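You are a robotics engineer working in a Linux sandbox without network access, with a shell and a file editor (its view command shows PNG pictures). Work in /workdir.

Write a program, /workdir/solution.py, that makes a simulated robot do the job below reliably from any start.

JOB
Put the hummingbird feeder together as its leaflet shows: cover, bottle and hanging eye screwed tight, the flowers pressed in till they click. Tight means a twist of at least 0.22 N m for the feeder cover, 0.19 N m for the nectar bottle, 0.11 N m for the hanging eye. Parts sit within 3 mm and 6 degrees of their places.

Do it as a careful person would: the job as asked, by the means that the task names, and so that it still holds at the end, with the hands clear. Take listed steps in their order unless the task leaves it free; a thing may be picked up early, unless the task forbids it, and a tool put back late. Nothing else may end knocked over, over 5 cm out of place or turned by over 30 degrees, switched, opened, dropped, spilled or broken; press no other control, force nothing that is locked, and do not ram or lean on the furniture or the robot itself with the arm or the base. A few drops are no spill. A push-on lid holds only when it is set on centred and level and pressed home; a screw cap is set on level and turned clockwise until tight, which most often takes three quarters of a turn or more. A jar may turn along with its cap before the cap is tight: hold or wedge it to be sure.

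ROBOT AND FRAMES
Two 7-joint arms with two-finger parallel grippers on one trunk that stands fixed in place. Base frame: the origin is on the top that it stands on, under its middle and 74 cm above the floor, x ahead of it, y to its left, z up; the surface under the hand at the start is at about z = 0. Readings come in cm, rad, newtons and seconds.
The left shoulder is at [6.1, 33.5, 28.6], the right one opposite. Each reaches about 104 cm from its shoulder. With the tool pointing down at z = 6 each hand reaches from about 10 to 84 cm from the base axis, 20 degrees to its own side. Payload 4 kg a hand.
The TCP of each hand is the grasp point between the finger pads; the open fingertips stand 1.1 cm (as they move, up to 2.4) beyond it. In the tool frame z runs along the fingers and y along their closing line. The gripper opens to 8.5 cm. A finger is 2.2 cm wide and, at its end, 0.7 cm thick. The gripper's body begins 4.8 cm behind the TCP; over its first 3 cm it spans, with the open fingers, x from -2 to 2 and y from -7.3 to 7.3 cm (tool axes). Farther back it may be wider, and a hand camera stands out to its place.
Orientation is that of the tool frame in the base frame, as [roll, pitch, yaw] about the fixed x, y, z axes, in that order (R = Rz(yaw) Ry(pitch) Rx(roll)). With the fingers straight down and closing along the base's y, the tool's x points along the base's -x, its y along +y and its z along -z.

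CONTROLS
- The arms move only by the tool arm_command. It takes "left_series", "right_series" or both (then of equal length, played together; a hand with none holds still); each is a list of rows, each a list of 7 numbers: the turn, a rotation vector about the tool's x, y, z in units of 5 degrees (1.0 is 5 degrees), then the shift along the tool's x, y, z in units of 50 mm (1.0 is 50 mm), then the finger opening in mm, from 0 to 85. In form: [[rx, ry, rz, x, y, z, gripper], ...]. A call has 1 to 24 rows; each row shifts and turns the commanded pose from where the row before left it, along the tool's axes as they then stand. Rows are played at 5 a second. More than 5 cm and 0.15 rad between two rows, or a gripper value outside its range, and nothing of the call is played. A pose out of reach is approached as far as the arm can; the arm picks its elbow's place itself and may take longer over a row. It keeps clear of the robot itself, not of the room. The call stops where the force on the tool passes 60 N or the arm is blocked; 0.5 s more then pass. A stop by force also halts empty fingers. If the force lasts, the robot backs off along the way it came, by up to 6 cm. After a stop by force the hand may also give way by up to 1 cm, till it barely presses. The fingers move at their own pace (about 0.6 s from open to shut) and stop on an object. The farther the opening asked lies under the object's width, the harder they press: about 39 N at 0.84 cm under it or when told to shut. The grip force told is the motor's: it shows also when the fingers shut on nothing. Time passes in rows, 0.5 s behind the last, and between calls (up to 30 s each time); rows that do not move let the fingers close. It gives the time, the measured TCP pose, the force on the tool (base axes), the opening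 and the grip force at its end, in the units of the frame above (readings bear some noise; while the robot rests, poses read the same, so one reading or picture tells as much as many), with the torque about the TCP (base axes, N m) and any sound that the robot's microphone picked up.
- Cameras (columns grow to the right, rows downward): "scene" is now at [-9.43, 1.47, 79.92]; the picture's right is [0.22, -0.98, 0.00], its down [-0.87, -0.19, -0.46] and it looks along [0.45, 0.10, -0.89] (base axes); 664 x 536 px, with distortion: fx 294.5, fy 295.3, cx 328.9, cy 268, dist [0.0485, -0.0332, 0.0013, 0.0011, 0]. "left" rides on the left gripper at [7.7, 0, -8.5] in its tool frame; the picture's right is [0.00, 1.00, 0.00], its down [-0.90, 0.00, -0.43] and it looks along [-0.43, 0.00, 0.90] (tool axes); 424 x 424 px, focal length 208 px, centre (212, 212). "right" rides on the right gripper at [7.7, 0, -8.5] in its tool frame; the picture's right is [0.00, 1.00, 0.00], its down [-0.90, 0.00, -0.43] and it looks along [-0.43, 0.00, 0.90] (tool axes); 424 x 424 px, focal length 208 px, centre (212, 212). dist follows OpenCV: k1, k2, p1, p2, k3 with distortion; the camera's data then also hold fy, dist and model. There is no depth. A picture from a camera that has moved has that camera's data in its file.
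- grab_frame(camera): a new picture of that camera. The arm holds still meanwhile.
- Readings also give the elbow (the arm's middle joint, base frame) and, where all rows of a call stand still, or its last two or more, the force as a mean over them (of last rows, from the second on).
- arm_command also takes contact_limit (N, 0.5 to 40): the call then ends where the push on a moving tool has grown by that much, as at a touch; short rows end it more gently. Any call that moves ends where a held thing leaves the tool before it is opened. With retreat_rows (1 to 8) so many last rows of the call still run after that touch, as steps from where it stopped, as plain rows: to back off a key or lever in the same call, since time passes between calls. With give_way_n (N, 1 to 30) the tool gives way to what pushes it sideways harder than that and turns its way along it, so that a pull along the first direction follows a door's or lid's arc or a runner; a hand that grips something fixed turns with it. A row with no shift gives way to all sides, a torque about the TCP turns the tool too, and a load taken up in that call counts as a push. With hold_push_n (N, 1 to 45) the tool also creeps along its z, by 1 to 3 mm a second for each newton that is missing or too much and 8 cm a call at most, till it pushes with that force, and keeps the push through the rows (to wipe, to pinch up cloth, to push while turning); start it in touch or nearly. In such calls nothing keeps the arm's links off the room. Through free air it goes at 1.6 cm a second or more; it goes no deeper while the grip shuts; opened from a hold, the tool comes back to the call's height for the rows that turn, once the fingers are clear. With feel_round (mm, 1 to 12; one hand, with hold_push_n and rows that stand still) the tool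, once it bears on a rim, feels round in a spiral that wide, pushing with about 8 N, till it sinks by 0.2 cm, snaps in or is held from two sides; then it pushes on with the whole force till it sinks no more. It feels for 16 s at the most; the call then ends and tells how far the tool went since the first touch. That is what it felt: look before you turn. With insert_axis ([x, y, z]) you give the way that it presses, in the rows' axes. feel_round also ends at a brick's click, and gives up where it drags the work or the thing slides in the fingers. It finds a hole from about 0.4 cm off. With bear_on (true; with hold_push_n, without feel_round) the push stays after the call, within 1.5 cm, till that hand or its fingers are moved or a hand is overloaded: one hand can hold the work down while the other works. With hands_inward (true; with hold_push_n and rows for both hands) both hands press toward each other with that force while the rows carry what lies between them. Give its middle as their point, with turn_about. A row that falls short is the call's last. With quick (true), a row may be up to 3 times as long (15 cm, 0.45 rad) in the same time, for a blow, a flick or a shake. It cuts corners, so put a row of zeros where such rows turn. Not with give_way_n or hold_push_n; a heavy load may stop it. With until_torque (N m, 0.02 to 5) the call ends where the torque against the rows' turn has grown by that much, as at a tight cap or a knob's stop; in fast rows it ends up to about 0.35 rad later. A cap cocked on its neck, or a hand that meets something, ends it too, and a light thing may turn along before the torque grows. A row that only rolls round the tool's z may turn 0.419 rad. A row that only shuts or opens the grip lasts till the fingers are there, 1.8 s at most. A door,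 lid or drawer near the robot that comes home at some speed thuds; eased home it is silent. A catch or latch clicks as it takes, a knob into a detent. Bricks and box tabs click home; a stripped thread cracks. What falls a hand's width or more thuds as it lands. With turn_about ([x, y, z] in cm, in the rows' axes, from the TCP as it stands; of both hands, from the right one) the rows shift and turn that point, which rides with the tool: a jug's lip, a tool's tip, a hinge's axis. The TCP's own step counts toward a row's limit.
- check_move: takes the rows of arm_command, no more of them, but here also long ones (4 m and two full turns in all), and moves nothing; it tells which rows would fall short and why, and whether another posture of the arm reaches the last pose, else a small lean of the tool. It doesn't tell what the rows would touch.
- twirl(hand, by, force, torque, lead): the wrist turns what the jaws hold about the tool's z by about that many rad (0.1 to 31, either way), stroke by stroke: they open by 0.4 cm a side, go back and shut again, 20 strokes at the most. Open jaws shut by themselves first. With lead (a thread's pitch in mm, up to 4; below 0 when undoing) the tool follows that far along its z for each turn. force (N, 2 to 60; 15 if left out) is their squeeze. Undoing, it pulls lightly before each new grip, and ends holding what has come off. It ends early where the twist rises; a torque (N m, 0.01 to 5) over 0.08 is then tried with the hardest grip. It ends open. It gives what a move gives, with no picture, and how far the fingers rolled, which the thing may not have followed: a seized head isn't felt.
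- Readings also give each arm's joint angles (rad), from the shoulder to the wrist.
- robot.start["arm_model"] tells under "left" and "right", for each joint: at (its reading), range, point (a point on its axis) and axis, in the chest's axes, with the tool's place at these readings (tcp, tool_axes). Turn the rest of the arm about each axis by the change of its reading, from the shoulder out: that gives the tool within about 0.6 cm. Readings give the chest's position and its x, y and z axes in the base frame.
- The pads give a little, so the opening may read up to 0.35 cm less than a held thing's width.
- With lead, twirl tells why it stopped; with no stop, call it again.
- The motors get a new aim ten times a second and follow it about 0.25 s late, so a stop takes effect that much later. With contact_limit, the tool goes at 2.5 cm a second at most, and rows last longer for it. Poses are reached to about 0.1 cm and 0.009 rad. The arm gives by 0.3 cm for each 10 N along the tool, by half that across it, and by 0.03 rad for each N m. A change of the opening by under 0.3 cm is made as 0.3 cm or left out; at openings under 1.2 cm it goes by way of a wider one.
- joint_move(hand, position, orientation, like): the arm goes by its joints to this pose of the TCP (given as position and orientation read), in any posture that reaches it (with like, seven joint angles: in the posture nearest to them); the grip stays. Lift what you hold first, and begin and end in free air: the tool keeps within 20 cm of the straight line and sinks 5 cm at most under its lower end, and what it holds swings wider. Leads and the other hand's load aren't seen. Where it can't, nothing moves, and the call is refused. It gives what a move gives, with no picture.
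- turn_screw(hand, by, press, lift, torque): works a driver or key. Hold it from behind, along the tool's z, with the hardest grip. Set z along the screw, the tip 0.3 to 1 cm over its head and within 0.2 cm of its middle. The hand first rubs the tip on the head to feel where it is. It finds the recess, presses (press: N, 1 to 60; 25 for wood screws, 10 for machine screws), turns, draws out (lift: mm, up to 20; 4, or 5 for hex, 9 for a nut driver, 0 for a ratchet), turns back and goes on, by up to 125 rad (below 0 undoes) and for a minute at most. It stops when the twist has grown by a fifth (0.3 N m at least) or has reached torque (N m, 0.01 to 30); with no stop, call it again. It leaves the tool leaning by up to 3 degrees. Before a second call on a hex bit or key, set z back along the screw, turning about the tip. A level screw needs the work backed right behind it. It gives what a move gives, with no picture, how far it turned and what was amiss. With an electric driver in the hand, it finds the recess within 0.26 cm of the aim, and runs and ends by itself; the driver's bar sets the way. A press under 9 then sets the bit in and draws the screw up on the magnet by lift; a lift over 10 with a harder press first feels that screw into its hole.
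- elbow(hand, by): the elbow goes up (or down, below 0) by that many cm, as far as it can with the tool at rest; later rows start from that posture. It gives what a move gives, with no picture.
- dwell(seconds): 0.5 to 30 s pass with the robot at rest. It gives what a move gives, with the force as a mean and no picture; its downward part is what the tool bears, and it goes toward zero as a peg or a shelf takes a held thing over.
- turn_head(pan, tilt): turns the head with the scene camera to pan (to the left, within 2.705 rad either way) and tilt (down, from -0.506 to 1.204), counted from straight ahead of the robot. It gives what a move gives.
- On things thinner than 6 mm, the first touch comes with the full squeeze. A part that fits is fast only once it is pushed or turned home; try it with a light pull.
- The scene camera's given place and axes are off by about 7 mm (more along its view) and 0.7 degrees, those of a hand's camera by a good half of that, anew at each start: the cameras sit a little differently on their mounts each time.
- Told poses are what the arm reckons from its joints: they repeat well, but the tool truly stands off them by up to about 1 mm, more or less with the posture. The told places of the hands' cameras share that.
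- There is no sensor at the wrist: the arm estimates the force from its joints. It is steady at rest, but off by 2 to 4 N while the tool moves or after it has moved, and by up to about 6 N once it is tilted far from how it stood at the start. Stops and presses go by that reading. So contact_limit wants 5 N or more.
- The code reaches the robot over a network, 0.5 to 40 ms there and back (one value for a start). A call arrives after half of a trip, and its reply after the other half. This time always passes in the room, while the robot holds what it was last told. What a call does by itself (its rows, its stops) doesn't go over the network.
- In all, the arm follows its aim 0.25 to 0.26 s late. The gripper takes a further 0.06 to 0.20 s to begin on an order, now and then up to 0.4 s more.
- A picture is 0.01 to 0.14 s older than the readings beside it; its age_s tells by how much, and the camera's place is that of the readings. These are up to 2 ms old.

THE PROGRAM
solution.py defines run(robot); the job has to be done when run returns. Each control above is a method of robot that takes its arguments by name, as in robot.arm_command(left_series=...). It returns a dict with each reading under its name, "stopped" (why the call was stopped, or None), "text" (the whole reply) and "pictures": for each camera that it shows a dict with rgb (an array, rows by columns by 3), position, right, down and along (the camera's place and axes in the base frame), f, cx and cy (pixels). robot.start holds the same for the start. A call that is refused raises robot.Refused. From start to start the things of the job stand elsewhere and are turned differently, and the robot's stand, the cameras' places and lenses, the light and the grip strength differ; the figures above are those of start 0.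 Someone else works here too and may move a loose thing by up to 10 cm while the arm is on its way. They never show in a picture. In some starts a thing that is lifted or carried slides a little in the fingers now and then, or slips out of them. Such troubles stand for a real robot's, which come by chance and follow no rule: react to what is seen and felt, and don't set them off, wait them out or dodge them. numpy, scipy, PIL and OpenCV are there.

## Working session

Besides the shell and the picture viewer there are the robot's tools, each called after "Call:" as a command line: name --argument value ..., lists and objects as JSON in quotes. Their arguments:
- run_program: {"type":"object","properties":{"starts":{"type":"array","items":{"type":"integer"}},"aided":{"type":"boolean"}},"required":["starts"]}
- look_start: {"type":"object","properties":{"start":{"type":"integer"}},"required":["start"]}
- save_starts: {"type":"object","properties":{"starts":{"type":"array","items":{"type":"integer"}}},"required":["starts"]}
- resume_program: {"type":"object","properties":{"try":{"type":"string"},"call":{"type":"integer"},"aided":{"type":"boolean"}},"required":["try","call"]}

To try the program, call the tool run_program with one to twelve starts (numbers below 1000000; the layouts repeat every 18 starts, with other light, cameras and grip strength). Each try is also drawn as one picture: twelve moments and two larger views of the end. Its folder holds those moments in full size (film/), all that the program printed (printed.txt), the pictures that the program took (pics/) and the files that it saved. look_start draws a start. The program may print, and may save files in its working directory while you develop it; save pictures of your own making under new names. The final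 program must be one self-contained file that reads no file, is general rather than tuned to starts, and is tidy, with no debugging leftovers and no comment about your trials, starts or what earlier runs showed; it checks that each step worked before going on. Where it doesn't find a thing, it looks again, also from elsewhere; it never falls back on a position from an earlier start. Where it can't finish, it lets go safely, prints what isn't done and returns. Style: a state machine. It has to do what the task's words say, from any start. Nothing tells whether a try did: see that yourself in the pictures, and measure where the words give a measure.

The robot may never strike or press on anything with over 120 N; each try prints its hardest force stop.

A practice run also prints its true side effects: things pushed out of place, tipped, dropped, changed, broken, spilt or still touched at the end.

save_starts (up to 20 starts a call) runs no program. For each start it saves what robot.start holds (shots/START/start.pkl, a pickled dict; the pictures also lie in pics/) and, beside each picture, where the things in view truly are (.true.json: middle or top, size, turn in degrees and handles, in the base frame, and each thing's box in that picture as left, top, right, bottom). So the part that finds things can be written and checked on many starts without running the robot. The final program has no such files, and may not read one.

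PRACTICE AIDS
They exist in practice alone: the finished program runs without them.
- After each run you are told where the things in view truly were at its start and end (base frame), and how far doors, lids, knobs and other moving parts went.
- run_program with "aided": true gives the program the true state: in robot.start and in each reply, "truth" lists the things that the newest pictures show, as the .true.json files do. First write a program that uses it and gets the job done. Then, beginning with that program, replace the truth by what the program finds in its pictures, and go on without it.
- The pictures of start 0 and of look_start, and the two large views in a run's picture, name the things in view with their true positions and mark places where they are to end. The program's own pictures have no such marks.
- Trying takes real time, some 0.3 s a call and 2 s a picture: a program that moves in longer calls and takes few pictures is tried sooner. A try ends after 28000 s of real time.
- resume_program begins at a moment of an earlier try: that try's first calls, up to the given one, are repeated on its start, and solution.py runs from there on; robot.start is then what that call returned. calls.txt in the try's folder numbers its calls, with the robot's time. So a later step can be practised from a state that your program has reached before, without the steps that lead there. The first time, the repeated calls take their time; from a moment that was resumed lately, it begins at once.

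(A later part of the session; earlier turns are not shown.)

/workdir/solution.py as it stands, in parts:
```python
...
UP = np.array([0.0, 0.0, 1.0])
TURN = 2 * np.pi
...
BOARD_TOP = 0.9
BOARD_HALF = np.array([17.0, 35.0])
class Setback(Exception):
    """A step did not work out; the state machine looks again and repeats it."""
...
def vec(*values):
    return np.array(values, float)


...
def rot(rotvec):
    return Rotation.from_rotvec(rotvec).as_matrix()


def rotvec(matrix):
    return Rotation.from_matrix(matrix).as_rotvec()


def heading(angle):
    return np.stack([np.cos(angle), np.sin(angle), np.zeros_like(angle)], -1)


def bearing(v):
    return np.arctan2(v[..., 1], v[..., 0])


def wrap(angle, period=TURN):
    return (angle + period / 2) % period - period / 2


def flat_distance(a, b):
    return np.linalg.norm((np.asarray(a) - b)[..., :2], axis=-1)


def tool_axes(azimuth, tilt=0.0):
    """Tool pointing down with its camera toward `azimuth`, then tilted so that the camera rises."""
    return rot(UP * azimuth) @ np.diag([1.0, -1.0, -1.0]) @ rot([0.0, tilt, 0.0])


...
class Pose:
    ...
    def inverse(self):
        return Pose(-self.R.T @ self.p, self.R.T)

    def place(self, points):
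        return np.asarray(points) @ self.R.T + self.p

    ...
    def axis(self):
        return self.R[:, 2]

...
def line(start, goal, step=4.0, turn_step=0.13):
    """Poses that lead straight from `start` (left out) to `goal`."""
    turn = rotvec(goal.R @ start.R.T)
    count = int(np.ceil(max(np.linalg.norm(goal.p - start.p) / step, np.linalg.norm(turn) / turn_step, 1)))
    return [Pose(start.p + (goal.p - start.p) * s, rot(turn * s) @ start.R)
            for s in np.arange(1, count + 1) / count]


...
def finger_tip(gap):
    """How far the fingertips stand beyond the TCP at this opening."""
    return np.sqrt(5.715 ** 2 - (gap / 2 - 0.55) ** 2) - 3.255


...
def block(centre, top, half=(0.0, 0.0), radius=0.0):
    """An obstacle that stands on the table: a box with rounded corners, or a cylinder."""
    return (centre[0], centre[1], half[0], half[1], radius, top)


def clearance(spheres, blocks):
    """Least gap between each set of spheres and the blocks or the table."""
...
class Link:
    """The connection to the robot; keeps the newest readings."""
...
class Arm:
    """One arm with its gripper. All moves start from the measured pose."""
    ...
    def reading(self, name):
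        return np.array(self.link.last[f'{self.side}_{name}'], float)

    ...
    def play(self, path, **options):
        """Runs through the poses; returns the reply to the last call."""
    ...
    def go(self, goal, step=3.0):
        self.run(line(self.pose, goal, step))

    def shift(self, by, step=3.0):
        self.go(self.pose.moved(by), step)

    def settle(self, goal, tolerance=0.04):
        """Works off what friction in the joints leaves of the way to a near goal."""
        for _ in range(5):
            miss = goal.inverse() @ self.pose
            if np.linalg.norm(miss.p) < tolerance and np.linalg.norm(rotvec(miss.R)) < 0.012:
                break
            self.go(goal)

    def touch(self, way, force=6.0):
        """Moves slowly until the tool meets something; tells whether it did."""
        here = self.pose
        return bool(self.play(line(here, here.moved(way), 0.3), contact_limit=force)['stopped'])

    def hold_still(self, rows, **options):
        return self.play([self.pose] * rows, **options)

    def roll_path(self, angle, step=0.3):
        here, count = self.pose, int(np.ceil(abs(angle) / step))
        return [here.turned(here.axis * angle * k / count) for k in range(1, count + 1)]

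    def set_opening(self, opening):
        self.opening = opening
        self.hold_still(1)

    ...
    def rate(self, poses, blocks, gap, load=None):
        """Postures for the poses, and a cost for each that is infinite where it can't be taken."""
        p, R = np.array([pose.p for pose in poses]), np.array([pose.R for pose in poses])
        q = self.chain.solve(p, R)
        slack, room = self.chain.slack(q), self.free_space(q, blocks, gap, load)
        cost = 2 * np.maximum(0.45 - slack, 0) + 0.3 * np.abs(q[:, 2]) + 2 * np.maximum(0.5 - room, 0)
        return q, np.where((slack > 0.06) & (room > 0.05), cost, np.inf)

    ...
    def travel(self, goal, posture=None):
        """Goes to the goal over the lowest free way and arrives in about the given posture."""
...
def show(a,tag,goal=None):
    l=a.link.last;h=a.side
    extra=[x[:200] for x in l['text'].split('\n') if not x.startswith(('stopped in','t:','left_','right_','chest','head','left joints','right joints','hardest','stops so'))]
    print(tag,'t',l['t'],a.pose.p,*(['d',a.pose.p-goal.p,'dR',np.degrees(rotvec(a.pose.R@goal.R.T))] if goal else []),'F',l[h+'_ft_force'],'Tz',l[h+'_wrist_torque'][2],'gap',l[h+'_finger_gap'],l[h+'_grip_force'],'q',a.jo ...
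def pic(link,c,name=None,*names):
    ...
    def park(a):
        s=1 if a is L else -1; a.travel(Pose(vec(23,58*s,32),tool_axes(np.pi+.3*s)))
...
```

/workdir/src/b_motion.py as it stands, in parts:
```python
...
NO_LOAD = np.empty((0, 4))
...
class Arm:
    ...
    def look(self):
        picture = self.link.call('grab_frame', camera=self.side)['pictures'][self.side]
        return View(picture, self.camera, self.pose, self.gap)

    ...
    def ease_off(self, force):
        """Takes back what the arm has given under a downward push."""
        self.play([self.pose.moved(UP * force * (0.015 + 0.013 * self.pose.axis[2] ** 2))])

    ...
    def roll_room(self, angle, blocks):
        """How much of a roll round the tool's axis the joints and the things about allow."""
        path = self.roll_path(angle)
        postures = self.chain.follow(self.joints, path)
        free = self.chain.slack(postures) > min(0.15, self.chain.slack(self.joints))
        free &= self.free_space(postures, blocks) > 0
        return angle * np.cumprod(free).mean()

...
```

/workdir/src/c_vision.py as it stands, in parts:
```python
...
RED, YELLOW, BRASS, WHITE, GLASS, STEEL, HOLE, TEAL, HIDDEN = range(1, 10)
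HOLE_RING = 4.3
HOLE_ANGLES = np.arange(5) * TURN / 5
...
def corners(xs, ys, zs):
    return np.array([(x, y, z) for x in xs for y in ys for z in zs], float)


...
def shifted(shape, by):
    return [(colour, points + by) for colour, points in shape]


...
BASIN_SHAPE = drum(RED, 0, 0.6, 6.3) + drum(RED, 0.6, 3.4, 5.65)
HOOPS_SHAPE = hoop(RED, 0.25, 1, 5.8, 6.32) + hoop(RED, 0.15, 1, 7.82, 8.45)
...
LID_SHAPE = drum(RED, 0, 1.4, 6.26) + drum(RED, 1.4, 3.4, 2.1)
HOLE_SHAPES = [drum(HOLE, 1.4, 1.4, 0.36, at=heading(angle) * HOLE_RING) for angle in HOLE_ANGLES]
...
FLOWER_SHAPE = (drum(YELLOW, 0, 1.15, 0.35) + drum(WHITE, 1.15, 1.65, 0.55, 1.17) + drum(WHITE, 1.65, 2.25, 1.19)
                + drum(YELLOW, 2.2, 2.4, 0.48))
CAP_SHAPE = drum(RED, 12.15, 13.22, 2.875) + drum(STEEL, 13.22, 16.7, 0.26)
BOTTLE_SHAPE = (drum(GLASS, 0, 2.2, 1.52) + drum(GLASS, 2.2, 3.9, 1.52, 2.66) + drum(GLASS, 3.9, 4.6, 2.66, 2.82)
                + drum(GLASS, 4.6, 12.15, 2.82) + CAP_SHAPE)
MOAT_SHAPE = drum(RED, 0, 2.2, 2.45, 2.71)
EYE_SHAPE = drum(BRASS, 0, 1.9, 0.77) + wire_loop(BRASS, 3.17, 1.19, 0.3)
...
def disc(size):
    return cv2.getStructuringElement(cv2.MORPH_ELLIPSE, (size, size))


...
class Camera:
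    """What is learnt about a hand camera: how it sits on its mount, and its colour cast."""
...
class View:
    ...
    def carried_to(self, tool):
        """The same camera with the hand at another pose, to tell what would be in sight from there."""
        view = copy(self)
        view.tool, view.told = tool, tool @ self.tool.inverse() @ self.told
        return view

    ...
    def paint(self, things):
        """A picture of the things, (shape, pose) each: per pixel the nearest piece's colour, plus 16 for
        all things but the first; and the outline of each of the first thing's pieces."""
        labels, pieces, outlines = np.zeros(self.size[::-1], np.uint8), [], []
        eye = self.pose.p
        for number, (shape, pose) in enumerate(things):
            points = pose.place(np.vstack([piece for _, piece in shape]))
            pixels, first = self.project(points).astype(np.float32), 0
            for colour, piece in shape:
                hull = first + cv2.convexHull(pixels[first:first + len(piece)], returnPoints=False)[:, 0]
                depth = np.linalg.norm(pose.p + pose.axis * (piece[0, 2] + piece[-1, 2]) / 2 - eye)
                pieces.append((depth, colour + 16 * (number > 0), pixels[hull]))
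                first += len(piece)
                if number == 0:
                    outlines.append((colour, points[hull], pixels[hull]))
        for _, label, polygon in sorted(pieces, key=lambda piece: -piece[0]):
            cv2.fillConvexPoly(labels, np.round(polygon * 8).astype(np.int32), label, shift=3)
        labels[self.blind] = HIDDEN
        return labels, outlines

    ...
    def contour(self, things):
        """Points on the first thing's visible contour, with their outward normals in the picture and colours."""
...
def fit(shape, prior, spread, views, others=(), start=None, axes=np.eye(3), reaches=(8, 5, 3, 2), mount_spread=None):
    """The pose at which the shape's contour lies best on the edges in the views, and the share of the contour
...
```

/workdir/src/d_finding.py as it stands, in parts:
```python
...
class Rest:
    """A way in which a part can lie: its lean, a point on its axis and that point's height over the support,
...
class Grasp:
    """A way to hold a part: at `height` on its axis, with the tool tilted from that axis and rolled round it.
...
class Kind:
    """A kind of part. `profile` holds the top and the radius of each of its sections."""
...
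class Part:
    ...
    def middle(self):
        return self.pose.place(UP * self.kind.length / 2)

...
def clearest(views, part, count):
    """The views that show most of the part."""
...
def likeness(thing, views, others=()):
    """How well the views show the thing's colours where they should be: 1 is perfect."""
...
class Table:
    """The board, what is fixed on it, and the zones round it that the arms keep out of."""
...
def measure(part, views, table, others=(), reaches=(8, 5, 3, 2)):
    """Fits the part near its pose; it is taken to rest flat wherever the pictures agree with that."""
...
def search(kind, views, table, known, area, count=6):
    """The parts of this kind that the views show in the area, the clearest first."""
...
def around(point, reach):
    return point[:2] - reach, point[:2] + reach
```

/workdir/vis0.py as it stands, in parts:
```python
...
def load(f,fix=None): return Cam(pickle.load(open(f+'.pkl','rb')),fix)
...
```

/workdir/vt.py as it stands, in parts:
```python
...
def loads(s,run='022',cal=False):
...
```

```bash
cd /workdir; python3 - <<'E'
s=open('src/c_vision.py').read()
s=s.replace("                if number == 0:\n","                if number == 0 and colour != HIDDEN:\n")
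s=s.replace("pieces.append((depth, colour + 16 * (number > 0), pixels[hull]))","pieces.append((depth, colour + 16 * (number > 0 and colour != HIDDEN), pixels[hull]))")
open('src/c_vision.py','w').write(s)
E
cat > src/e_scene.py <<'E'
# ---------------------------------------------------------------- the feeder and what lies about

@dataclass
class Joint:
    """Where a part sits on the feeder: the height of its foot over the basin's when it is set on and when it is
    home, how much higher it stops if it misses, how far off it may be, and the push under which it is screwed."""
    set_on: float
    home: float
    entry: float
    play: float
    turns: float = 0.0
    push: float = 0.0


JOINTS = {RING: Joint(0.6, 0.6, 2.8, 0.15),
          COVER: Joint(2.9, 2.4, 0.5, 0.14, 1.0, 11),
          FLOWER: Joint(2.6, 2.6, 1.2, 0.0),
          BOTTLE: Joint(4.55, 3.85, 1.25, 0.14, 2.3, 9),
          MOAT: Joint(17.1, 17.1, 3.45, 0.13),
          EYE: Joint(19.9, 19.3, 0.65, 0.12, 6.0, 7)}
WHOLE_TABLE = (0, -50), (72, 66)


@dataclass(eq=False)
class Seat:
    """A place to put a part: a point of its axis (`anchor`) goes to `offset` in the carrier's frame."""
    carrier: Part
    offset: np.ndarray
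    entry: float = 0.0
    play: float = 0.0
    lean: float = 0.0
    anchor: float = 0.0
    hole: int = None

    def tool(self, held, azimuth):
        """The tool's pose that puts a part here which has the pose `held` in the tool's frame."""
        tilt = np.arctan2(held.axis[0], -held.axis[2])
        R = tool_axes(azimuth, tilt - np.sign(tilt) * self.lean)
        if self.lean == 0:
            R = rot(np.cross(R @ held.axis, UP)) @ R
        return Pose(self.carrier.pose.place(self.offset) - R @ held.place(UP * self.anchor), R)


class Scene:
    """What is known of the things on the table."""

    def __init__(self):
        self.table = None
        self.feeder = None
        self.mounted = {}
        self.flowers = set()
        self.loose = []

    def blocks(self, without=None):
        if self.feeder is None:
            return [block((30, 0), 18, (40, 90))] + [block((58 + z / 2, 0), z + 7, (10, 90)) for z in (14, 21)]
        parts = [self.feeder, self.table.holder, *self.table.sleeves, *self.loose]
        parts += [self.on_feeder(FLOWER, hole) for hole in self.flowers]
        return self.table.blocks + [b for part in parts if part is not without for b in part.blocks]

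    def things(self, near, without=None):
        """What else may show in a picture of this place."""
        parts = [self.feeder, self.table.holder, *self.table.sleeves, *self.loose]
        return [part.thing for part in parts
                if part is not without and flat_distance(part.middle, near) < 9 + part.kind.radius + part.middle[2]]

    def seat(self, kind, hole=None):
        joint = JOINTS[kind]
        beside = 0 if hole is None else heading(HOLE_ANGLES[hole]) * HOLE_RING
        return Seat(self.feeder, UP * self.mounted.get(kind, joint.set_on) + beside, joint.entry, joint.play, hole=hole)

    def on_feeder(self, kind, hole=None):
        return Part(kind, self.feeder.pose @ Pose(self.seat(kind, hole).offset, np.eye(3)))

    def feeder_kind(self, without=None):
        """The basin with what is on it so far."""
        shape, profile = list(BASIN_SHAPE), list(BASIN.profile)
        lid = sum((HOLE_SHAPES[hole] for hole in range(5) if hole not in self.flowers), LID_SHAPE)
        glass = [(HIDDEN if colour == GLASS else colour, points) for colour, points in BOTTLE_SHAPE]
        for kind, pieces in ((RING, HOOPS_SHAPE), (COVER, lid), (BOTTLE, glass), (MOAT, MOAT_SHAPE), (EYE, EYE_SHAPE[:1])):
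            if kind in self.mounted and kind is not without:
                shape += shifted(pieces, UP * self.mounted[kind])
                profile += [(self.mounted[kind] + top, radius) for top, radius in kind.profile]
        for hole in self.flowers:
            shape += shifted(FLOWER_SHAPE[2:], self.seat(FLOWER, hole).offset)
        turns = np.arange(40) * TURN / 40 if 0 < len(self.flowers) < 5 else FIFTH_ROUND
        return Kind('feeder', shape, RED, sorted(profile),
                    [Rest(0, 2, 2, (0, 6.3), turns if COVER in self.mounted else (0.0,))], least_score=0.15)

    def mount(self, kind, height):
        """Notes that the part is on the feeder at this height, or with None that it is not."""
        self.mounted = {other: at for other, at in {**self.mounted, kind: height}.items() if at is not None}
        self.feeder.kind = self.feeder_kind()

    def relocate(self, part, views, held=()):
        """Brings the pose of a part, the feeder or a fixture up to date; tells how far it has moved."""
        others, guesses = self.things(part.middle, part) + list(held), [part]
        if part is self.feeder and COVER in self.mounted:
            guesses = [Part(part.kind, part.pose.turned(UP * turn)) for turn in wrap(FIFTH_ROUND, TURN / 5)]
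        found = measure(max(guesses, key=lambda guess: likeness(guess.thing, views[-1:], others)), views, self.table, others)
        if found.score < max(part.kind.least_score, 0.6 * part.score) and part.kind not in (HOLDER, SLEEVE):
            known = [other for other in [self.feeder, *self.loose] if other is not part]
            known += [Part(replace(BASIN, shape=shape), pose) for shape, pose in held]
            found = max([found] + search(part.kind, views, self.table, known, around(part.middle, 20), 3),
                        key=lambda candidate: candidate.score)
        if found.score < part.kind.least_score:
            raise Setback(f'the {part.kind.name} is not where it was')
        moved = np.linalg.norm(found.middle - part.middle) + 2 * np.linalg.norm(found.pose.axis - part.pose.axis)
        part.pose, part.score = found.pose, found.score * (part is not self.feeder)
        return moved

    def take_stock(self, views):
        """Finds the feeder and every part that is still to go on it."""
        self.table = Table(views)
        feeders = search(self.feeder.kind, views, self.table, [], around(self.feeder.middle, 18), 3)
        if not feeders:
            raise Setback('the feeder is not in sight')
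        self.feeder.pose = min(feeders, key=lambda found: flat_distance(found.middle, self.feeder.middle)).pose
        self.loose = []
        for kind in (RING, COVER, BOTTLE, MOAT, FLOWER, EYE):
            wanted = 5 - len(self.flowers) if kind is FLOWER else int(kind not in self.mounted)
            if wanted:
                known = [self.feeder, *self.loose]
                self.loose += search(kind, views, self.table, known, WHOLE_TABLE, 5 + 2 * wanted)[:wanted]

    def stands(self, part):
        """Seats away from the feeder in which a part of this kind stands upright."""
        if part.kind is BOTTLE:
            return [Seat(self.table.holder, 0 * UP, 1.5, 0.25)]
        if part.kind is FLOWER:
            return [Seat(sleeve, 0.1 * UP, 1.2, 0.12) for sleeve in self.table.sleeves[1:] if all(
                flat_distance(other.middle, sleeve.middle) > other.kind.radius + 2.5
                for other in [self.feeder, *self.loose] if other is not part)]
        return [] if part.kind is EYE else self.free_spots(part, part.kind.rests[0])

    def beds(self, part):
        """Seats in which a part of this kind lies on its side."""
        return [seat for rest in part.kind.rests if 1 < rest.lean < 2 for seat in self.free_spots(part, rest)]

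    def free_spots(self, part, rest):
        """The two roomiest places on the board, for the part at this rest."""
        board, kind = self.table.board, part.kind
        grid = corners(np.arange(-8, 9, 2), np.arange(-26, 27, 2), (0,))
        blocks = [b for b in self.blocks(part) if b[5] > BOARD_TOP] + [block(self.feeder.middle, 9, radius=9)]
        spheres = np.c_[board.place(grid) + [0, 0, 0.1], np.zeros(len(grid))][:, None]
        room = np.minimum(clearance(spheres + [0, 0, 99, 0], [(*b[:5], 200) for b in blocks]),
                          (BOARD_HALF - np.abs(grid[:, :2])).min(1)) - max(kind.radius, np.sin(rest.lean) * kind.length / 2)
        first = room.argmax()
        second = np.where(flat_distance(grid, grid[first]) > 12, room, -9).argmax()
        anchor, height = (kind.length / 2, rest.height) if rest.lean else (0, 0)
        return [Seat(Part(None, board), grid[k] + UP * height, lean=rest.lean, anchor=anchor)
                for k in (first, second) if room[k] > 0.5]


E
cat > src/f_hands.py <<'E'
# ---------------------------------------------------------------- taking, putting, pressing and screwing

CARRY_HEIGHT = 5.0
LOOK_OFFSETS = vec(-3.5, 0, -7), vec(0, 0, -7), vec(2, 0, -5.5), vec(0, 0, -4.5)
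CLOSE_LOOK = vec(0, 0, -2.8)
TIGHT_TORQUE = 0.42


@dataclass
class Plan:
    cost: float
    arm: Arm
    part: Part
    grasp: Grasp
    roll: float
    seats: list = ()

    @property
    def tool(self):
        return self.part.pose @ self.grasp.tool(self.roll)


@dataclass
class Hold:
    """A part in a hand, with its pose in the tool's frame."""
    arm: Arm
    part: Part
    grasp: Grasp
    pose: Pose
    view: View = None

    @property
    def thing(self):
        return self.part.kind.shape, self.arm.pose @ self.pose


def load_of(kind, held):
    return np.c_[held.place(kind.rims), np.zeros(len(kind.rims))]


def backed(pose, offset):
    return pose @ Pose(offset, np.eye(3))


def search_pattern(step, toward, count=30):
    """Offsets round a guess, nearest first, reaching farther along the line of sight than across it."""
    grid = np.array([(i + j % 2 / 2, j * 0.87) for i in range(-6, 7) for j in range(-3, 4)]) * step
    grid = grid[np.argsort(np.hypot(grid[:, 0], 1.7 * grid[:, 1]))][:count]
    return np.outer(grid[:, 0], heading(toward)) + np.outer(grid[:, 1], heading(toward + np.pi / 2))


class Hands:
    """The two arms. One works at a time while the other is parked."""

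    def __init__(self, robot, scene):
        link, self.scene = Link(robot), scene
        self.arms = [Arm(link, side, scene.blocks) for side in ('left', 'right')]
        self.arms[0].other, self.arms[1].other = self.arms[::-1]
        self.hold = None

    # ---- looking

    def view_from(self, arm, poses, costs=0):
        """A picture from the cheapest of the poses that the arm gets to."""
        arm.other.park()
        arm.opening = 8.5
        costs = costs + arm.rate(poses, self.scene.blocks(), 8.5)
        for k in [k for k in np.argsort(costs)[:4] if np.isfinite(costs[k])]:
            try:
                arm.travel(poses[k])
                return [arm.look()]
            except NoWay:
                continue
        return []

    def view_of(self, arm, point, distance, azimuth=None):
        """A picture of the point from above."""
        turned = wrap(ALL_ROUND - (bearing(arm.pose.R[:, 0]) if azimuth is None else azimuth))
        poses = [backed(Pose(point, tool_axes(around, tilt)), vec(-1, 0, -distance)) for tilt in (0, 0.3) for around in ALL_ROUND]
        return self.view_from(arm, poses, np.r_[abs(turned), abs(turned) + 1] * (0.3 if azimuth is None else 2))

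    # ---- planning

    def ways_down(self, arm, kind, grasp, held, seats, blocks):
        """Costs, seats and azimuths at which the arm can put a part down and leave it, the cheapest first."""
        ways = [(seat, azimuth) for seat in seats for azimuth in ALL_ROUND]
        tools = np.array([seat.tool(held, azimuth) for seat, azimuth in ways])
        costs = arm.rate(tools, blocks, min(grasp.opening, grasp.width + 1.2))
        free = np.flatnonzero(np.isfinite(costs))
        if len(free):
            hovers = [tools[k].moved(UP * (ways[k][0].entry + 2.2)) for k in free]
            costs[free] += arm.rate(hovers, blocks, grasp.width, load_of(kind, held))
            costs[free] += 0.3 * arm.rate([backed(tools[k], LOOK_OFFSETS[3]) for k in free], blocks, grasp.width + 1.2)
        return [(costs[k], *ways[k]) for k in np.argsort(costs) if np.isfinite(costs[k])]

    def ways_to_grip(self, arm, part, grasp, blocks):
        """Plans to reach the part with this grasp, the cheapest first."""
        tools = [part.pose @ grasp.tool(roll) for roll in grasp.rolls]
        costs = arm.rate(tools, blocks, grasp.opening)
        if np.isfinite(costs).any():
            for poses in ([backed(tool, LOOK_OFFSETS[3]) for tool in tools], [tool.moved(4 * UP) for tool in tools]):
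                costs += 0.3 * arm.rate(poses, blocks, grasp.opening)
        costs += [4 * abs(tool.R[2, 1]) + 0.04 * np.linalg.norm(rotvec(tool.R @ arm.pose.R.T)) for tool in tools]
        costs += grasp.cost + 0.25 * arm.is_parked
        return [Plan(costs[k], arm, part, grasp, grasp.rolls[k]) for k in np.argsort(costs)[:3] if np.isfinite(costs[k])]

    def plans(self, part, seats):
        """Plans to take the part to one of the seats, the cheapest first."""
        plans, blocks = [], self.scene.blocks(part)
        for grasp in sorted(part.kind.grasps, key=lambda grasp: grasp.cost):
            if not seats or (plans and grasp.cost > plans[0].cost):
                break
            for arm in self.arms:
                grips = self.ways_to_grip(arm, part, grasp, blocks)
                downs = grips and self.ways_down(arm, part.kind, grasp, grasp.tool(0).inverse(), seats, blocks)
                plans += [replace(plan, cost=plan.cost + downs[0][0], seats=seats) for plan in grips if downs]
            plans.sort(key=lambda plan: plan.cost)
        return plans

    # ---- taking

    def approach(self, plans, then=()):
        """Brings a hand over the part by the first plan that has a free way; gives that plan and a picture."""
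        for plan in plans[:6]:
            arm, tool = plan.arm, plan.tool
            arm.other.park()
            arm.opening = plan.grasp.opening
            lookouts = [backed(tool, offset) for offset in LOOK_OFFSETS]
            costs = arm.rate(lookouts, self.scene.blocks(), arm.opening) + 0.4 * np.arange(len(lookouts))
            try:
                if np.isfinite(costs).any():
                    arm.travel(lookouts[costs.argmin()], [backed(tool, CLOSE_LOOK), tool, *map(tool.moved, then)])
                    return plan, arm.look()
            except NoWay:
                continue
        raise Setback('no arm gets to the part')

    def close_on(self, plan, tool):
        """Lowers the open fingers round the part and shuts them."""
        arm = plan.arm
        arm.settle(backed(tool, CLOSE_LOOK), 0.08)
        if arm.touch(tool, 8, 0.4) and np.linalg.norm(arm.pose.p - tool.p) > 0.35:
            raise Setback(f'the fingers met something at the {plan.part.kind.name}')
        arm.settle(tool)
        arm.set_opening(0)
        if abs(arm.gap - plan.grasp.width + 0.05) > 0.4:
            missed = f'the fingers shut to {arm.gap} cm at the {plan.part.kind.name}'
            arm.set_opening(plan.grasp.opening)
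            raise Setback(missed)

    def take(self, plans):
        """Picks the part up. Gives the plan that was used, or None if the part turns out to lie otherwise."""
        plan, view = self.approach(plans, [4 * UP])
        arm, part, views = plan.arm, plan.part, [view]
        for closer in (True, False):
            tool = plan.tool
            if self.scene.relocate(part, views) > 1.0:
                return None
            plan.roll = min(plan.grasp.rolls if part.kind is RING or len(plan.grasp.rolls) == 2 else np.arange(360) * TURN / 360,
                            key=lambda roll: -np.trace((part.pose @ plan.grasp.tool(roll)).R @ tool.R.T))
            if closer:
                arm.go(backed(plan.tool, CLOSE_LOOK))
                views.append(arm.look())
        if not np.isfinite(arm.rate([plan.tool], self.scene.blocks(part), arm.opening - 0.4)[0]):
            return None
        self.close_on(plan, plan.tool)
        self.scene.loose.remove(part)
        self.hold = Hold(arm, part, plan.grasp, plan.grasp.tool(plan.roll).inverse())
        arm.load = load_of(part.kind, self.hold.pose)
        arm.shift(UP * max(CARRY_HEIGHT - part.pose.place(part.kind.rims)[:, 2].min(), 3), 1.5)
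        self.look_at_held(0.1 if part.pose.lean > 0.2 else 0.015)
        return plan

    def look_at_held(self, tipping=0.015):
        """Finds how the part sits between the fingers, where it may have slid; gives the picture."""
        hold = self.hold
        view, kind, grasp = hold.arm.look(), hold.part.kind, hold.grasp
        pinch = Pose(hold.pose.inverse().place([-grasp.aside, 0, finger_tip(grasp.width) - grasp.depth]), np.eye(3))
        shape, prior = shifted(kind.shape, -pinch.p), view.tool @ hold.pose @ pinch
        others, spin = self.scene.things(prior.p), 0.005 + 0.15 * np.abs(hold.pose.axis)
        firm, firm_share = fit(shape, prior, [0.15, 0.03, 0.07, spin[0], tipping, spin[2]], [view], others,
                               axes=view.tool.R, reaches=(7, 4, 3, 2))
        slid, share = fit(shape, prior, [0.4, 0.05, 0.4, spin[0], 0.02 if kind is FLOWER else 0.2, spin[2]], [view], others,
                          axes=view.tool.R, reaches=(22, 14, 8, 5, 3, 2))
        hold.pose = view.tool.inverse() @ (slid if share > firm_share + 0.12 else firm) @ pinch.inverse()
        hold.view, hold.arm.load = view, load_of(kind, hold.pose)
        return view

    # ---- putting

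    def carry(self, seats):
        """Takes the held part to just above one of the seats; gives the seat and the tool's pose there."""
        hold, scene = self.hold, self.scene
        arm, facing = hold.arm, bearing(np.cross(UP, hold.arm.pose.R[:, 1]))
        for _ in range(3):
            ways = self.ways_down(arm, hold.part.kind, hold.grasp, hold.pose, seats, scene.blocks())
            for _, seat, azimuth in sorted(ways, key=lambda way: way[0] + 0.1 * abs(wrap(way[2] - facing)))[:6]:
                tool = seat.tool(hold.pose, azimuth)
                hover = tool.moved(UP * (seat.entry + 2.2))
                try:
                    arm.travel(self.lookout(seat, hover), [hover, tool])
                    break
                except NoWay:
                    continue
            else:
                raise Setback(f'no way to put the {hold.part.kind.name} down')
            if seat.carrier.kind is None:
                return seat, tool
            views = [self.look_at_held()]
            if scene.relocate(seat.carrier, views, [hold.thing]) < 1.5:
                arm.go(seat.tool(hold.pose, azimuth).moved(UP * (seat.entry + 1.6)))
                self.look_at_held()
                return seat, seat.tool(hold.pose, azimuth)
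        raise Setback(f'the {seat.carrier.kind.name} keeps moving')

    def lookout(self, seat, hover):
        """The pose near `hover` from which the held part hides least of the seat's carrier."""
        hold = self.hold
        if seat.carrier.kind is None:
            return hover
        shifts = [1.5 * UP] + [heading(angle) * way + UP * (1.5 + way / 5) for way in (4, 8, 13) for angle in ALL_ROUND[::3]]
        poses = [hover.moved(shift) for shift in shifts]
        costs = hold.arm.rate(poses, self.scene.blocks(), hold.grasp.width, hold.arm.load)
        for k in np.flatnonzero(np.isfinite(costs)):
            things = [seat.carrier.thing, (hold.part.kind.shape, poses[k] @ hold.pose)]
            _, _, colours = hold.view.carried_to(poses[k]).contour(things)
            costs[k] += 0.06 * np.linalg.norm(shifts[k]) - np.log(3 + np.bincount(colours, minlength=HIDDEN)).sum()
        return poses[costs.argmin()] if np.isfinite(costs).any() else hover

    def lower_into(self, seat, tool):
        """Lowers the held part until it rests in the seat; where it stops on the rim, feels for the way in."""
        arm = self.hold.arm
        toward = bearing(self.hold.view.pose.p - (tool @ self.hold.pose).p)
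        for offset in search_pattern(seat.play, toward):
            above = tool.moved(offset + UP * (seat.entry + 0.45))
            arm.settle(above)
            touched = arm.touch(above.moved(-UP * (seat.entry + 1.1)), step=0.2)
            height = arm.pose.p[2] - tool.p[2]
            if not touched:
                raise Setback(f'the {self.hold.part.kind.name} found no support')
            if height < max(seat.entry - 0.7, seat.entry / 2) or not seat.entry:
                return
            arm.shift(UP * max(seat.entry + 0.45 - height, 0.3))
        raise Setback(f'the {self.hold.part.kind.name} does not go into its seat')

    def release(self):
        """Opens the fingers and draws the hand back; gives the part where it was left."""
        hold, self.hold = self.hold, None
        arm, left = hold.arm, Part(hold.part.kind, hold.thing[1])
        arm.load = NO_LOAD
        arm.set_opening(min(hold.grasp.opening, hold.grasp.width + 1.2))
        arm.go(backed(arm.pose, LOOK_OFFSETS[3]), 1.5)
        return left

    def put_aside(self, seats):
        seat, tool = self.carry(seats)
        self.lower_into(seat, tool)
        self.scene.loose.append(self.release())

    def press_in(self, seat, tool):
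        """Presses the held flower into its hole; tells whether it was heard to click."""
        arm = self.hold.arm
        for offset in search_pattern(0.3, bearing(self.hold.view.pose.p - tool.p), 3):
            arm.settle(tool.moved(offset + UP * (seat.entry + 0.5)))
            if not arm.touch(tool.moved(offset - 0.3 * UP), step=0.2):
                raise Setback('the flower did not meet the cover')
            if arm.pose.p[2] - tool.p[2] > seat.entry - 0.3:
                if self.push(arm, 20, feel_round=4):
                    return True
            if arm.pose.p[2] - tool.p[2] < seat.entry - 0.3:
                return any(self.push(arm, force) for force in (22, 33, 44))
            arm.shift(UP * 0.6)
        raise Setback('the flower does not find its hole')

    @staticmethod
    def push(arm, force, **options):
        """Pushes straight down with this force; tells whether something clicked."""
        reply = arm.hold_still(10, hold_push_n=force, insert_axis=np.round(-arm.pose.R[2], 4).tolist(), **options)
        arm.ease_off(max(arm.reading('ft_force')[2] - 2, 0))
        return 'snap' in reply['text'] or 'click' in reply['text']

    def press_home(self, flower):
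        """Presses a flower that stands in its hole with the shut fingertips; tells whether it is home."""
        fingertips = Grasp(FLOWER.length, 0, 0, 0, 0)
        plans = [plan for arm in self.arms for plan in self.ways_to_grip(arm, flower, fingertips, self.blocks_but(flower))]
        plan, _ = self.approach(sorted(plans, key=lambda plan: plan.cost))
        arm = plan.arm
        arm.settle(plan.tool.moved(1.8 * UP))
        arm.touch(plan.tool.moved(-0.4 * UP))
        home = any(self.push(arm, force) for force in (25, 44)) or abs(arm.pose.p[2] - plan.tool.p[2]) < 0.2
        arm.shift(5 * UP)
        return home

    def blocks_but(self, part):
        """The obstacles without those that stand for a part on the feeder."""
        return [b for b in self.scene.blocks()
                if b[5] < part.pose.p[2] + 1.45 or flat_distance(vec(*b[:2]), part.pose.p) > 0.5]

    # ---- screwing

    def screw(self, part):
        """Grips the part from above and turns it clockwise, stroke by stroke, until it is tight. The push holds
        the basin by friction, and limits the twist to what makes the basin slip."""
        scene, kind = self.scene, part.kind
        joint, grasp, blocks = JOINTS[kind], kind.grasps[0], self.blocks_but(part)
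        plans = [plan for arm in self.arms for plan in self.ways_to_grip(arm, part, grasp, blocks)]
        plan, view = self.approach(sorted(plans, key=lambda plan: plan.cost - 0.02 * min(
            flat_distance(plan.arm.chain.points[0], part.middle), 40)))
        arm, turned = plan.arm, 0.0
        arm.go(backed(plan.tool, CLOSE_LOOK))
        self.find_on_feeder(part, [view, arm.look()])
        tool = min((part.pose @ grasp.tool(roll) for roll in grasp.rolls), key=lambda pose: -np.trace(pose.R @ arm.pose.R.T))
        self.close_on(plan, tool)
        upright = (scene.on_feeder(kind).pose @ grasp.tool(0)).p
        arm.settle(Pose(upright, tool_axes(bearing(tool.R[:, 0]))), 0.07)
        while turned < (1.4 * joint.turns + 1.2) * TURN:
            stroke, before = arm.roll_room(TURN + 0.3, blocks) - 0.3, bearing(arm.pose.R[:, 0])
            if stroke > 0.3:
                reply = arm.play(arm.roll_path(stroke), hold_push_n=joint.push, until_torque=TIGHT_TORQUE)
                turned += (before - bearing(arm.pose.R[:, 0]) + 0.1) % TURN - 0.1 if reply['stopped'] else stroke
                tight = (reply['stopped'] or arm.reading('wrist_torque')[2] > TIGHT_TORQUE) and self.stays_tight(arm, joint)
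                arm.ease_off(joint.push)
            else:
                tight = False
            upright[:2] = arm.pose.p[:2]
            arm.set_opening(grasp.opening)
            if tight:
                arm.shift(UP * (kind.length - grasp.height + grasp.depth + 2))
                return turned
            back = -arm.roll_room(-TURN - 0.3, blocks)
            back = np.pi * (back // np.pi) if len(grasp.rolls) == 2 else back
            if back < 0.6:
                raise Setback(f'no room to turn the {kind.name}')
            arm.run(arm.roll_path(-back))
            arm.settle(Pose(upright, tool_axes(bearing(arm.pose.R[:, 0]))), 0.07)
            arm.set_opening(0)
            if abs(arm.gap - grasp.width) > 0.45:
                raise Setback(f'the fingers missed the {kind.name}')
        arm.set_opening(grasp.opening)
        raise Setback(f'the {kind.name} does not get tight')

    @staticmethod
    def stays_tight(arm, joint):
        arm.play(arm.roll_path(0.15), hold_push_n=joint.push)
        return arm.reading('wrist_torque')[2] > TIGHT_TORQUE

    def find_on_feeder(self, part, views):
        """Brings the feeder's pose up to date, and that of a part which has been set on it."""
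        scene = self.scene
        scene.relocate(scene.feeder, views)
        guess, others = scene.on_feeder(part.kind).pose, [(scene.feeder_kind(part.kind).shape, scene.feeder.pose)]
        shape = CAP_SHAPE if part.kind is BOTTLE else part.kind.shape
        turns = (0.0,) if part.kind is COVER else part.kind.rests[0].turns
        guess = max((guess.turned(UP * turn) for turn in turns), key=lambda pose: likeness((shape, pose), views, others))
        part.pose, part.score = fit(shape, guess, [0.06, 0.06, 0.1, 0.015, 0.015, 0.3], views, others)


E
cat > src/g_job.py <<'E'
# ---------------------------------------------------------------- the job

class State(Enum):
    SURVEY = 'look the table over'
    RING = 'put the perch ring over the basin'
    COVER = 'set the cover on'
    TIGHTEN_COVER = 'screw the cover tight'
    FLOWERS = 'press the flowers in'
    BOTTLE = 'set the bottle in'
    TIGHTEN_BOTTLE = 'screw the bottle tight'
    MOAT = 'put the ant moat over the stud'
    EYE = 'set the hanging eye on'
    TIGHTEN_EYE = 'screw the hanging eye tight'
    CHECK = 'check the feeder'
    RECOVER = 'recover'
    FINISH = 'clear the hands'


class Job:
    """The state machine. Each handler does its step and gives the next state, or raises a Setback."""
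    MOST_SETBACKS = 7

    def __init__(self, robot):
        self.scene = Scene()
        self.hands = Hands(robot, self.scene)
        self.setbacks = Counter()
        self.surveys = 0
        self.handlers = {
            State.SURVEY: self.survey,
            State.RING: self.put_ring,
            State.COVER: lambda: self.put_on(COVER),
            State.TIGHTEN_COVER: lambda: self.tighten(COVER),
            State.FLOWERS: self.put_flower,
            State.BOTTLE: lambda: self.put_on(BOTTLE),
            State.TIGHTEN_BOTTLE: lambda: self.tighten(BOTTLE),
            State.MOAT: lambda: self.put_on(MOAT),
            State.EYE: lambda: self.put_on(EYE),
            State.TIGHTEN_EYE: lambda: self.tighten(EYE),
            State.CHECK: self.check,
            State.RECOVER: self.recover}

    def steps_left(self):
        """The leaflet's steps that are not done yet, in their order."""
        mounted = self.scene.mounted
        home = {kind for kind, height in mounted.items() if height == JOINTS[kind].home}
        steps = [(State.RING, RING in mounted), (State.COVER, COVER in mounted), (State.TIGHTEN_COVER, COVER in home),
                 (State.FLOWERS, len(self.scene.flowers) == 5), (State.BOTTLE, BOTTLE in mounted),
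                 (State.TIGHTEN_BOTTLE, BOTTLE in home), (State.MOAT, MOAT in mounted), (State.EYE, EYE in mounted),
                 (State.TIGHTEN_EYE, EYE in home)]
        return [state for state, done in steps if not done]

    def next_step(self):
        return (self.steps_left() + [State.CHECK])[0]

    def run(self):
        state = State.SURVEY
        while state is not State.FINISH:
            print(f'step: {state.value}')
            try:
                state = self.handlers[state]()
            except Setback as setback:
                print(f'setback: {setback}')
                self.setbacks[state] += 1
                state = State.RECOVER if self.setbacks[state] < self.MOST_SETBACKS else State.FINISH
        self.finish()

    # ---- looking the table over

    def survey(self):
        """Pictures of the whole table from both hands, each time from other places."""
        scene, hands, views = self.scene, self.hands, []
        aside, swivel = ((0, 0), (7, 0.6), (-7, -0.6))[self.surveys % 3]
        self.surveys += 1
        for arm in sorted(hands.arms, key=lambda arm: (arm.is_parked, arm.side == 'left')):
            first, second = (42, 16) if arm.side == 'left' else (-2, -26)
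            for x, y, tilt in ((39, first, 0), (35, first, -0.45), (35, second, -0.45), (39, second, 0)):
                poses = [Pose(vec(x, y + aside, z), tool_axes(np.pi + swivel, tilt)) for z in (29, 33, 37)]
                views += hands.view_from(arm, poses, np.arange(3))
        if scene.feeder is None:
            self.find_basin(views)
        for arm in sorted(hands.arms, key=lambda arm: arm.is_parked):
            if not arm.camera.calibrated:
                views += self.calibrate(arm, [view for view in views if view.camera is arm.camera])
        scene.take_stock(views)
        return self.next_step()

    def find_basin(self, views):
        """Of the two wide red discs, the basin is the one that shows no holes."""
        table, discs = Table(views), []
        for found in search(replace(BASIN, least_score=0.2), views, table, [], WHOLE_TABLE, 3):
            covers = search(COVER, clearest(views, found, 1), table, [], around(found.middle, 9), 1)
            discs.append((found.score - max([cover.score for cover in covers], default=0), found))
        if not discs:
            raise Setback('the basin is not in sight')
        self.scene.table, self.scene.feeder = table, max(discs, key=lambda disc: disc[0])[1]
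        self.scene.feeder.kind, self.scene.feeder.score = self.scene.feeder_kind(), 0
        self.scene.loose = [Part(Kind('unknown', BASIN_SHAPE, RED, [(17, 3)], []), self.scene.table.holder.pose)]

    def calibrate(self, arm, views):
        """Finds how the hand's camera sits on its mount, from pictures of the basin taken from three sides."""
        basin, close = self.scene.feeder, []
        for azimuth, distance in ((np.pi + 1.5, 11), (np.pi, 15), (np.pi - 1.5, 11)):
            close += self.hands.view_of(arm, basin.middle, distance, azimuth)
        flat = Pose(vec(*basin.pose.p[:2], BOARD_TOP), np.eye(3))
        pose, share = fit(BASIN_SHAPE, flat, [3, 3, 0.01, 0.002, 0.002, 0.002], views + close,
                          reaches=(20, 14, 8, 5, 3, 2, 2), mount_spread=[0.5] * 3 + [0.01] * 3)
        if len(close) < 2 or share < 0.6:
            self.scene.feeder, arm.camera.mount = None, Camera().mount
            raise Setback(f'the pictures of the {arm.side} camera do not agree')
        basin.pose, arm.camera.calibrated = pose, True
        return close

    # ---- the leaflet's steps

    def fetch(self, kind, seats):
        """Takes a part of this kind in a grip that suits one of the seats; where it lies so that no grip does,
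        it is first stood up or laid down elsewhere."""
        scene, hands = self.scene, self.hands
        for _ in range(7):
            parts = sorted((part for part in scene.loose if part.kind is kind), key=lambda part: part.middle[0])
            if not parts:
                raise Setback(f'no {kind.name} is in sight')
            choices = (hands.plans(part, places(part)) for places in (lambda _: seats, scene.stands, scene.beds) for part in parts)
            plan = hands.take(next(filter(None, choices), []))
            if plan and plan.seats is seats:
                return
            if plan:
                hands.put_aside(plan.seats)
        raise Setback(f'the {kind.name} does not come into a useful grip')

    def put_ring(self):
        """Clears what lies where the ring is to go, then puts the ring over the basin."""
        scene, hands = self.scene, self.hands
        for part in scene.loose:
            if part.kind is not RING and flat_distance(part.pose.place(part.kind.rims), scene.feeder.middle).min() < RING.radius + 0.3:
                plan = hands.take(hands.plans(part, scene.stands(part)) or hands.plans(part, scene.beds(part)))
                if plan:
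                    hands.put_aside(plan.seats)
                else:
                    self.setbacks[State.RING] += 0.5
                return State.RING if self.setbacks[State.RING] < self.MOST_SETBACKS else State.FINISH
        return self.put_on(RING)

    def put_on(self, kind):
        scene, hands = self.scene, self.hands
        seats = [scene.seat(kind)]
        self.fetch(kind, seats)
        hands.lower_into(*hands.carry(seats))
        arm = hands.hold.arm
        part = hands.release()
        scene.mount(kind, JOINTS[kind].set_on)
        if not JOINTS[kind].turns:
            hands.find_on_feeder(part, hands.view_of(arm, part.middle, 9 + kind.radius))
            if part.score < 0.4:
                scene.mount(kind, None)
                raise Setback(f'the {kind.name} does not sit in its place')
        return self.next_step()

    def tighten(self, kind):
        scene, hands = self.scene, self.hands
        hands.screw(scene.on_feeder(kind))
        scene.mount(kind, JOINTS[kind].home)
        arm = min(hands.arms, key=lambda arm: arm.is_parked)
        scene.relocate(scene.feeder, hands.view_of(arm, scene.on_feeder(kind).pose.place(UP * kind.length), 9))
        return self.next_step()

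    def put_flower(self):
        scene, hands = self.scene, self.hands
        seats = [scene.seat(FLOWER, hole) for hole in range(5) if hole not in scene.flowers]
        self.fetch(FLOWER, seats)
        seat, tool = hands.carry(seats)
        clicked = hands.press_in(seat, tool)
        hands.release()
        if not (clicked or hands.press_home(scene.on_feeder(FLOWER, seat.hole))):
            raise Setback('the flower has not clicked in')
        scene.flowers.add(seat.hole)
        scene.feeder.kind = scene.feeder_kind()
        return self.next_step()

    def check(self):
        return State.FINISH

    # ---- when something went wrong, and at the end

    def recover(self):
        self.free_hands()
        return State.SURVEY

    def free_hands(self):
        """Puts down what is still held, opens the fingers and lifts the working hand clear."""
        hands, scene = self.hands, self.scene
        hold = hands.hold
        if hold and hold.arm.gap > 0.2:
            hold.arm.shift(3 * UP)
            hands.put_aside(scene.stands(hold.part) + scene.beds(hold.part))
        hands.hold = None
        for arm in hands.arms:
            arm.load = NO_LOAD
            if not arm.is_parked:
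                arm.set_opening(min(arm.gap + 1.2, 8.5))
                arm.play(line(arm.pose, backed(arm.pose, LOOK_OFFSETS[3]), 1.5))

    def finish(self):
        try:
            self.free_hands()
            for arm in self.hands.arms:
                arm.park()
        except Setback as setback:
            print(f'setback: {setback}')
        left = ', '.join(state.value for state in self.steps_left())
        print(f'not done: {left}' if left else 'the feeder is put together')


def run(robot):
    Job(robot).run()
E
cat > dev.py <<'E'


# ======== dev hooks
import pickle, time, traceback, builtins, functools
np.set_printoptions(precision=2,suppress=True,linewidth=200)
G=dict(n=0,calls=0,truth=None,job=None)
def log(*a):
    j=G['job']; builtins.print(f"[{G['calls']} {j.hands.arms[0].link.last['t']:.0f}s]" if j else '',*[('%.2f'%x if isinstance(x,float) else x) for x in a])
print=log
def hook(cls,name):
    def deco(f):
        raw=cls.__dict__[name] if cls else None
        orig=getattr(cls,name) if cls else globals()[name]
        w=lambda *a,**k:f(orig,*a,**k)
        if cls: setattr(cls,name,staticmethod(w) if isinstance(raw,staticmethod) else w)
        else: globals()[name]=w
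    return deco
def true(kind,near):
    ts=[t for t in G['truth'] or [] if kind.name.split()[-1] in t['name'].split()[-1] or (kind.name=='feeder' and 'basin' in t['name'])]
    return min(ts,key=lambda t:np.linalg.norm(vec(*t['centre'])-near)) if ts else None
def err(kind,pose):
    if kind is None: return ''
    mid=pose.place(UP*(1.7 if kind.name=='feeder' else kind.length/2)); t=true(kind,mid)
    return f"{kind.name.split()[-1]} {mid} lean {np.degrees(pose.lean):.0f}"+(f" ERR {mid-t['centre']} t{t['tilt']}" if t else '')
@hook(Link,'call')
def _(o,self,control,**k):
    r=o(self,control,**k); G['calls']+=1
    if r.get('truth'): G['truth']=r['truth']
    G['reply']=r
    for x in r['text'].split('\n'):
        if 'heard' in x or 'reach' in x or 'limit of' in x: log('   !',x[:160])
    if r['stopped'] and 'contact_limit' not in k and 'until_torque' not in k: log('   ! stopped',r['stopped'][:200])
    return r
@hook(Arm,'look')
def _(o,self):
    v=o(self); p=G['reply']['pictures'][self.side]; v.n=G['calls']
    ok,png=cv2.imencode('.png',p['rgb'])
    pickle.dump(dict({k:x for k,x in p.items() if k!='rgb'},png=png,truth=G['truth'],tool=(v.tool.p,v.tool.R),gap=self.gap,side=self.side,mount=(self.camera.mount.p,self.camera.mount.R),cast=self.camera.cast),open('v%04d.pkl'%G['calls'],'wb'))
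    return v
@hook(Arm,'travel')
def _(o,self,goal,then=()):
    t0=time.process_time()
    try: return o(self,goal,then)
    except NoWay as e:
        log('   noway',self.side,self.pose.p,'->',goal.p,e,'cpu',time.process_time()-t0)
        pickle.dump(dict(side=self.side,last={k:x for k,x in self.link.last.items() if k!='pictures'},goal=(goal.p,goal.R),then=[(x.p,x.R) for x in then],blocks=self.obstacles(),load=self.load,opening=self.opening),open('noway%04d.pkl'%G['calls'],'wb')); raise
@hook(Scene,'relocate')
def _(o,self,part,views,held=()):
    m=o(self,part,views,held); log('  seen',err(part.kind,part.pose),'moved',m,'score',G.get('score',0.)); return m
@hook(None,'measure')
def _(o,*a,**k):
    p=o(*a,**k); G['score']=float(p.score); return p
@hook(Scene,'take_stock')
def _(o,self,views):
    o(self,views); T=[t for v in views for t in pickle.load(open('v%04d.pkl'%v.n,'rb'))['truth'] or []]; G['truth']=T
    for p in self.loose: log('  stock',err(p.kind,p.pose),float(p.score))
@hook(Hands,'approach')
def _(o,self,plans,then=()):
    p,v=o(self,plans,then); log('  plan',p.arm.side,p.part.kind.name,'tilt',float(p.grasp.tilt),'h',p.grasp.height,'cost',float(p.cost),'tool z',p.tool.axis,'to',*{(s.carrier.kind.name if s.carrier.kind else 'spot') for s in p.seats}); return p,v
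@hook(Hands,'close_on')
def _(o,self,plan,tool):
    o(self,plan,tool); log('  gap',plan.arm.gap)
@hook(Hands,'look_at_held')
def _(o,self,*a):
    b=self.hold.pose; v=o(self,*a); h=self.hold; log('  held',err(h.part.kind,v.tool@h.pose),'change',h.pose.p-b.p,'%.1f deg'%np.degrees(np.linalg.norm(h.pose.axis-b.axis))); return v
@hook(Hands,'lower_into')
def _(o,self,seat,tool):
    G['touch']=[]; arm=self.hold.arm
    try: o(self,seat,tool)
    finally: log('  lowered',[round(float(z-tool.p[2]),2) for z in G['touch']],'at',arm.pose.p-tool.p,'tool z',tool.axis)
@hook(Hands,'press_in')
def _(o,self,seat,tool):
    G['touch']=[]; arm=self.hold.arm
    try: return o(self,seat,tool)
    finally: log('  pressed',[round(float(z-tool.p[2]),2) for z in G['touch']],'at',arm.pose.p-tool.p,'tool z',tool.axis)
@hook(Arm,'touch')
def _(o,self,*a,**k):
    r=o(self,*a,**k); G.setdefault('touch',[]).append(self.pose.p[2]); return r
@hook(Arm,'play')
def _(o,self,path,**k):
    b=self.pose; r=o(self,path,**k)
    if 'hold_push_n' in k: log('   push',k['hold_push_n'],'feel' if 'feel_round' in k else '','rows',len(path),'d',self.pose.p-b.p,'F',self.reading('ft_force'),'Tz',float(self.reading('wrist_torque')[2]),(r['stopped'] or '')[:30])
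    return r
@hook(Hands,'screw')
def _(o,self,part):
    t=o(self,part); log('  turned',float(t/TURN)); return t
@hook(Hands,'find_on_feeder')
def _(o,self,part,views):
    o(self,part,views); log('  on feeder',err(part.kind,part.pose),'share',float(part.score))
KINDS={k.name:k for k in (RING,COVER,FLOWER,BOTTLE,MOAT,EYE)}
@hook(Job,'next_step')
def _(o,self):
    s=self.scene; P=lambda p:(p.p,p.R)
    pickle.dump(dict(calls=G['calls'],board=P(s.table.board),table={k:v for k,v in s.table.__dict__.items() if k in('surroundings','blocks')},leaflet=P(s.table.leaflet),feeder=P(s.feeder.pose),mounted={k.name:h for k,h in s.mounted.items()},flowers=s.flowers,
        loose=[(p.kind.name,P(p.pose),p.score) for p in s.loose],arms=[(P(a.camera.mount),a.camera.cast,a.opening) for a in self.hands.arms]),open('state%04d.pkl'%G['calls'],'wb'))
    return o(self)
def restore(job,d):
    s=job.scene; t=s.table=Table.__new__(Table); t.__dict__.update(d['table']); t.board=Pose(*d['board']); t.leaflet=Pose(*d['leaflet'])
    t.holder=Part(HOLDER,t.board.moved(vec(11.5,-30,0))); t.sleeves=[Part(SLEEVE,t.board.moved(vec(-7.05,12.5+5*k,0))) for k in range(5)]
    s.mounted={KINDS[k]:h for k,h in d['mounted'].items()}; s.flowers=d['flowers']; s.feeder=Part(BASIN,Pose(*d['feeder'])); s.feeder.kind=s.feeder_kind()
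    s.loose=[Part(KINDS[n],Pose(*p),sc) for n,p,sc in d['loose']]
    for a,(m,c,op) in zip(job.hands.arms,d['arms']): a.camera.mount=Pose(*m); a.camera.cast=c; a.camera.calibrated=True; a.opening=op
    G['calls']=d['calls']; job.surveys=1
def run(robot):
    if 'left_position' not in robot.start or 'arm_model' not in robot.start: robot.start=dict(RESUME['start'],**dict(robot.dwell(seconds=.5)))
    job=G['job']=Job(robot)
    if RESUME:
        restore(job,RESUME); first=job.handlers[State.SURVEY]
        def once(): job.handlers[State.SURVEY]=first; return job.next_step()
        job.handlers[State.SURVEY]=once
    job.MOST_SETBACKS=MOST
    try: job.run()
    except Exception: log(traceback.format_exc()[-900:])
    log('cpu',time.process_time())
E
cat > build.py <<'E'
import sys,glob,pickle,base64
# build.py final | dev [most] [run/stateNNNN]
src=''.join(open(f).read() for f in sorted(glob.glob('src/?_*.py')))
if sys.argv[1]=='dev':
    src+=open('dev.py').read()+'MOST=%s\n'%(sys.argv[2] if len(sys.argv)>2 else 7)
    if len(sys.argv)>3:
        d=pickle.load(open(f'runs/{sys.argv[3]}.pkl','rb')); st=pickle.load(open('shots/%d/start.pkl'%(int(sys.argv[3].split('/')[0].split('start')[1])%18),'rb'))
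        d['start']={k:st[k] for k in ('arm_model','chest position','chest axes')}
        src+='import base64\nRESUME=pickle.loads(base64.b64decode(%r))\n'%base64.b64encode(pickle.dumps(d))
    else: src+='RESUME=None\n'
open('solution.py','w').write(src)
E
python3 build.py dev 2 && python3 -c "import solution" && wc -l src/*
```

```text
  106 src/a_head.py
  346 src/b_motion.py
  256 src/c_vision.py
  243 src/d_finding.py
  154 src/e_scene.py
  357 src/f_hands.py
  215 src/g_job.py
 1677 total
```

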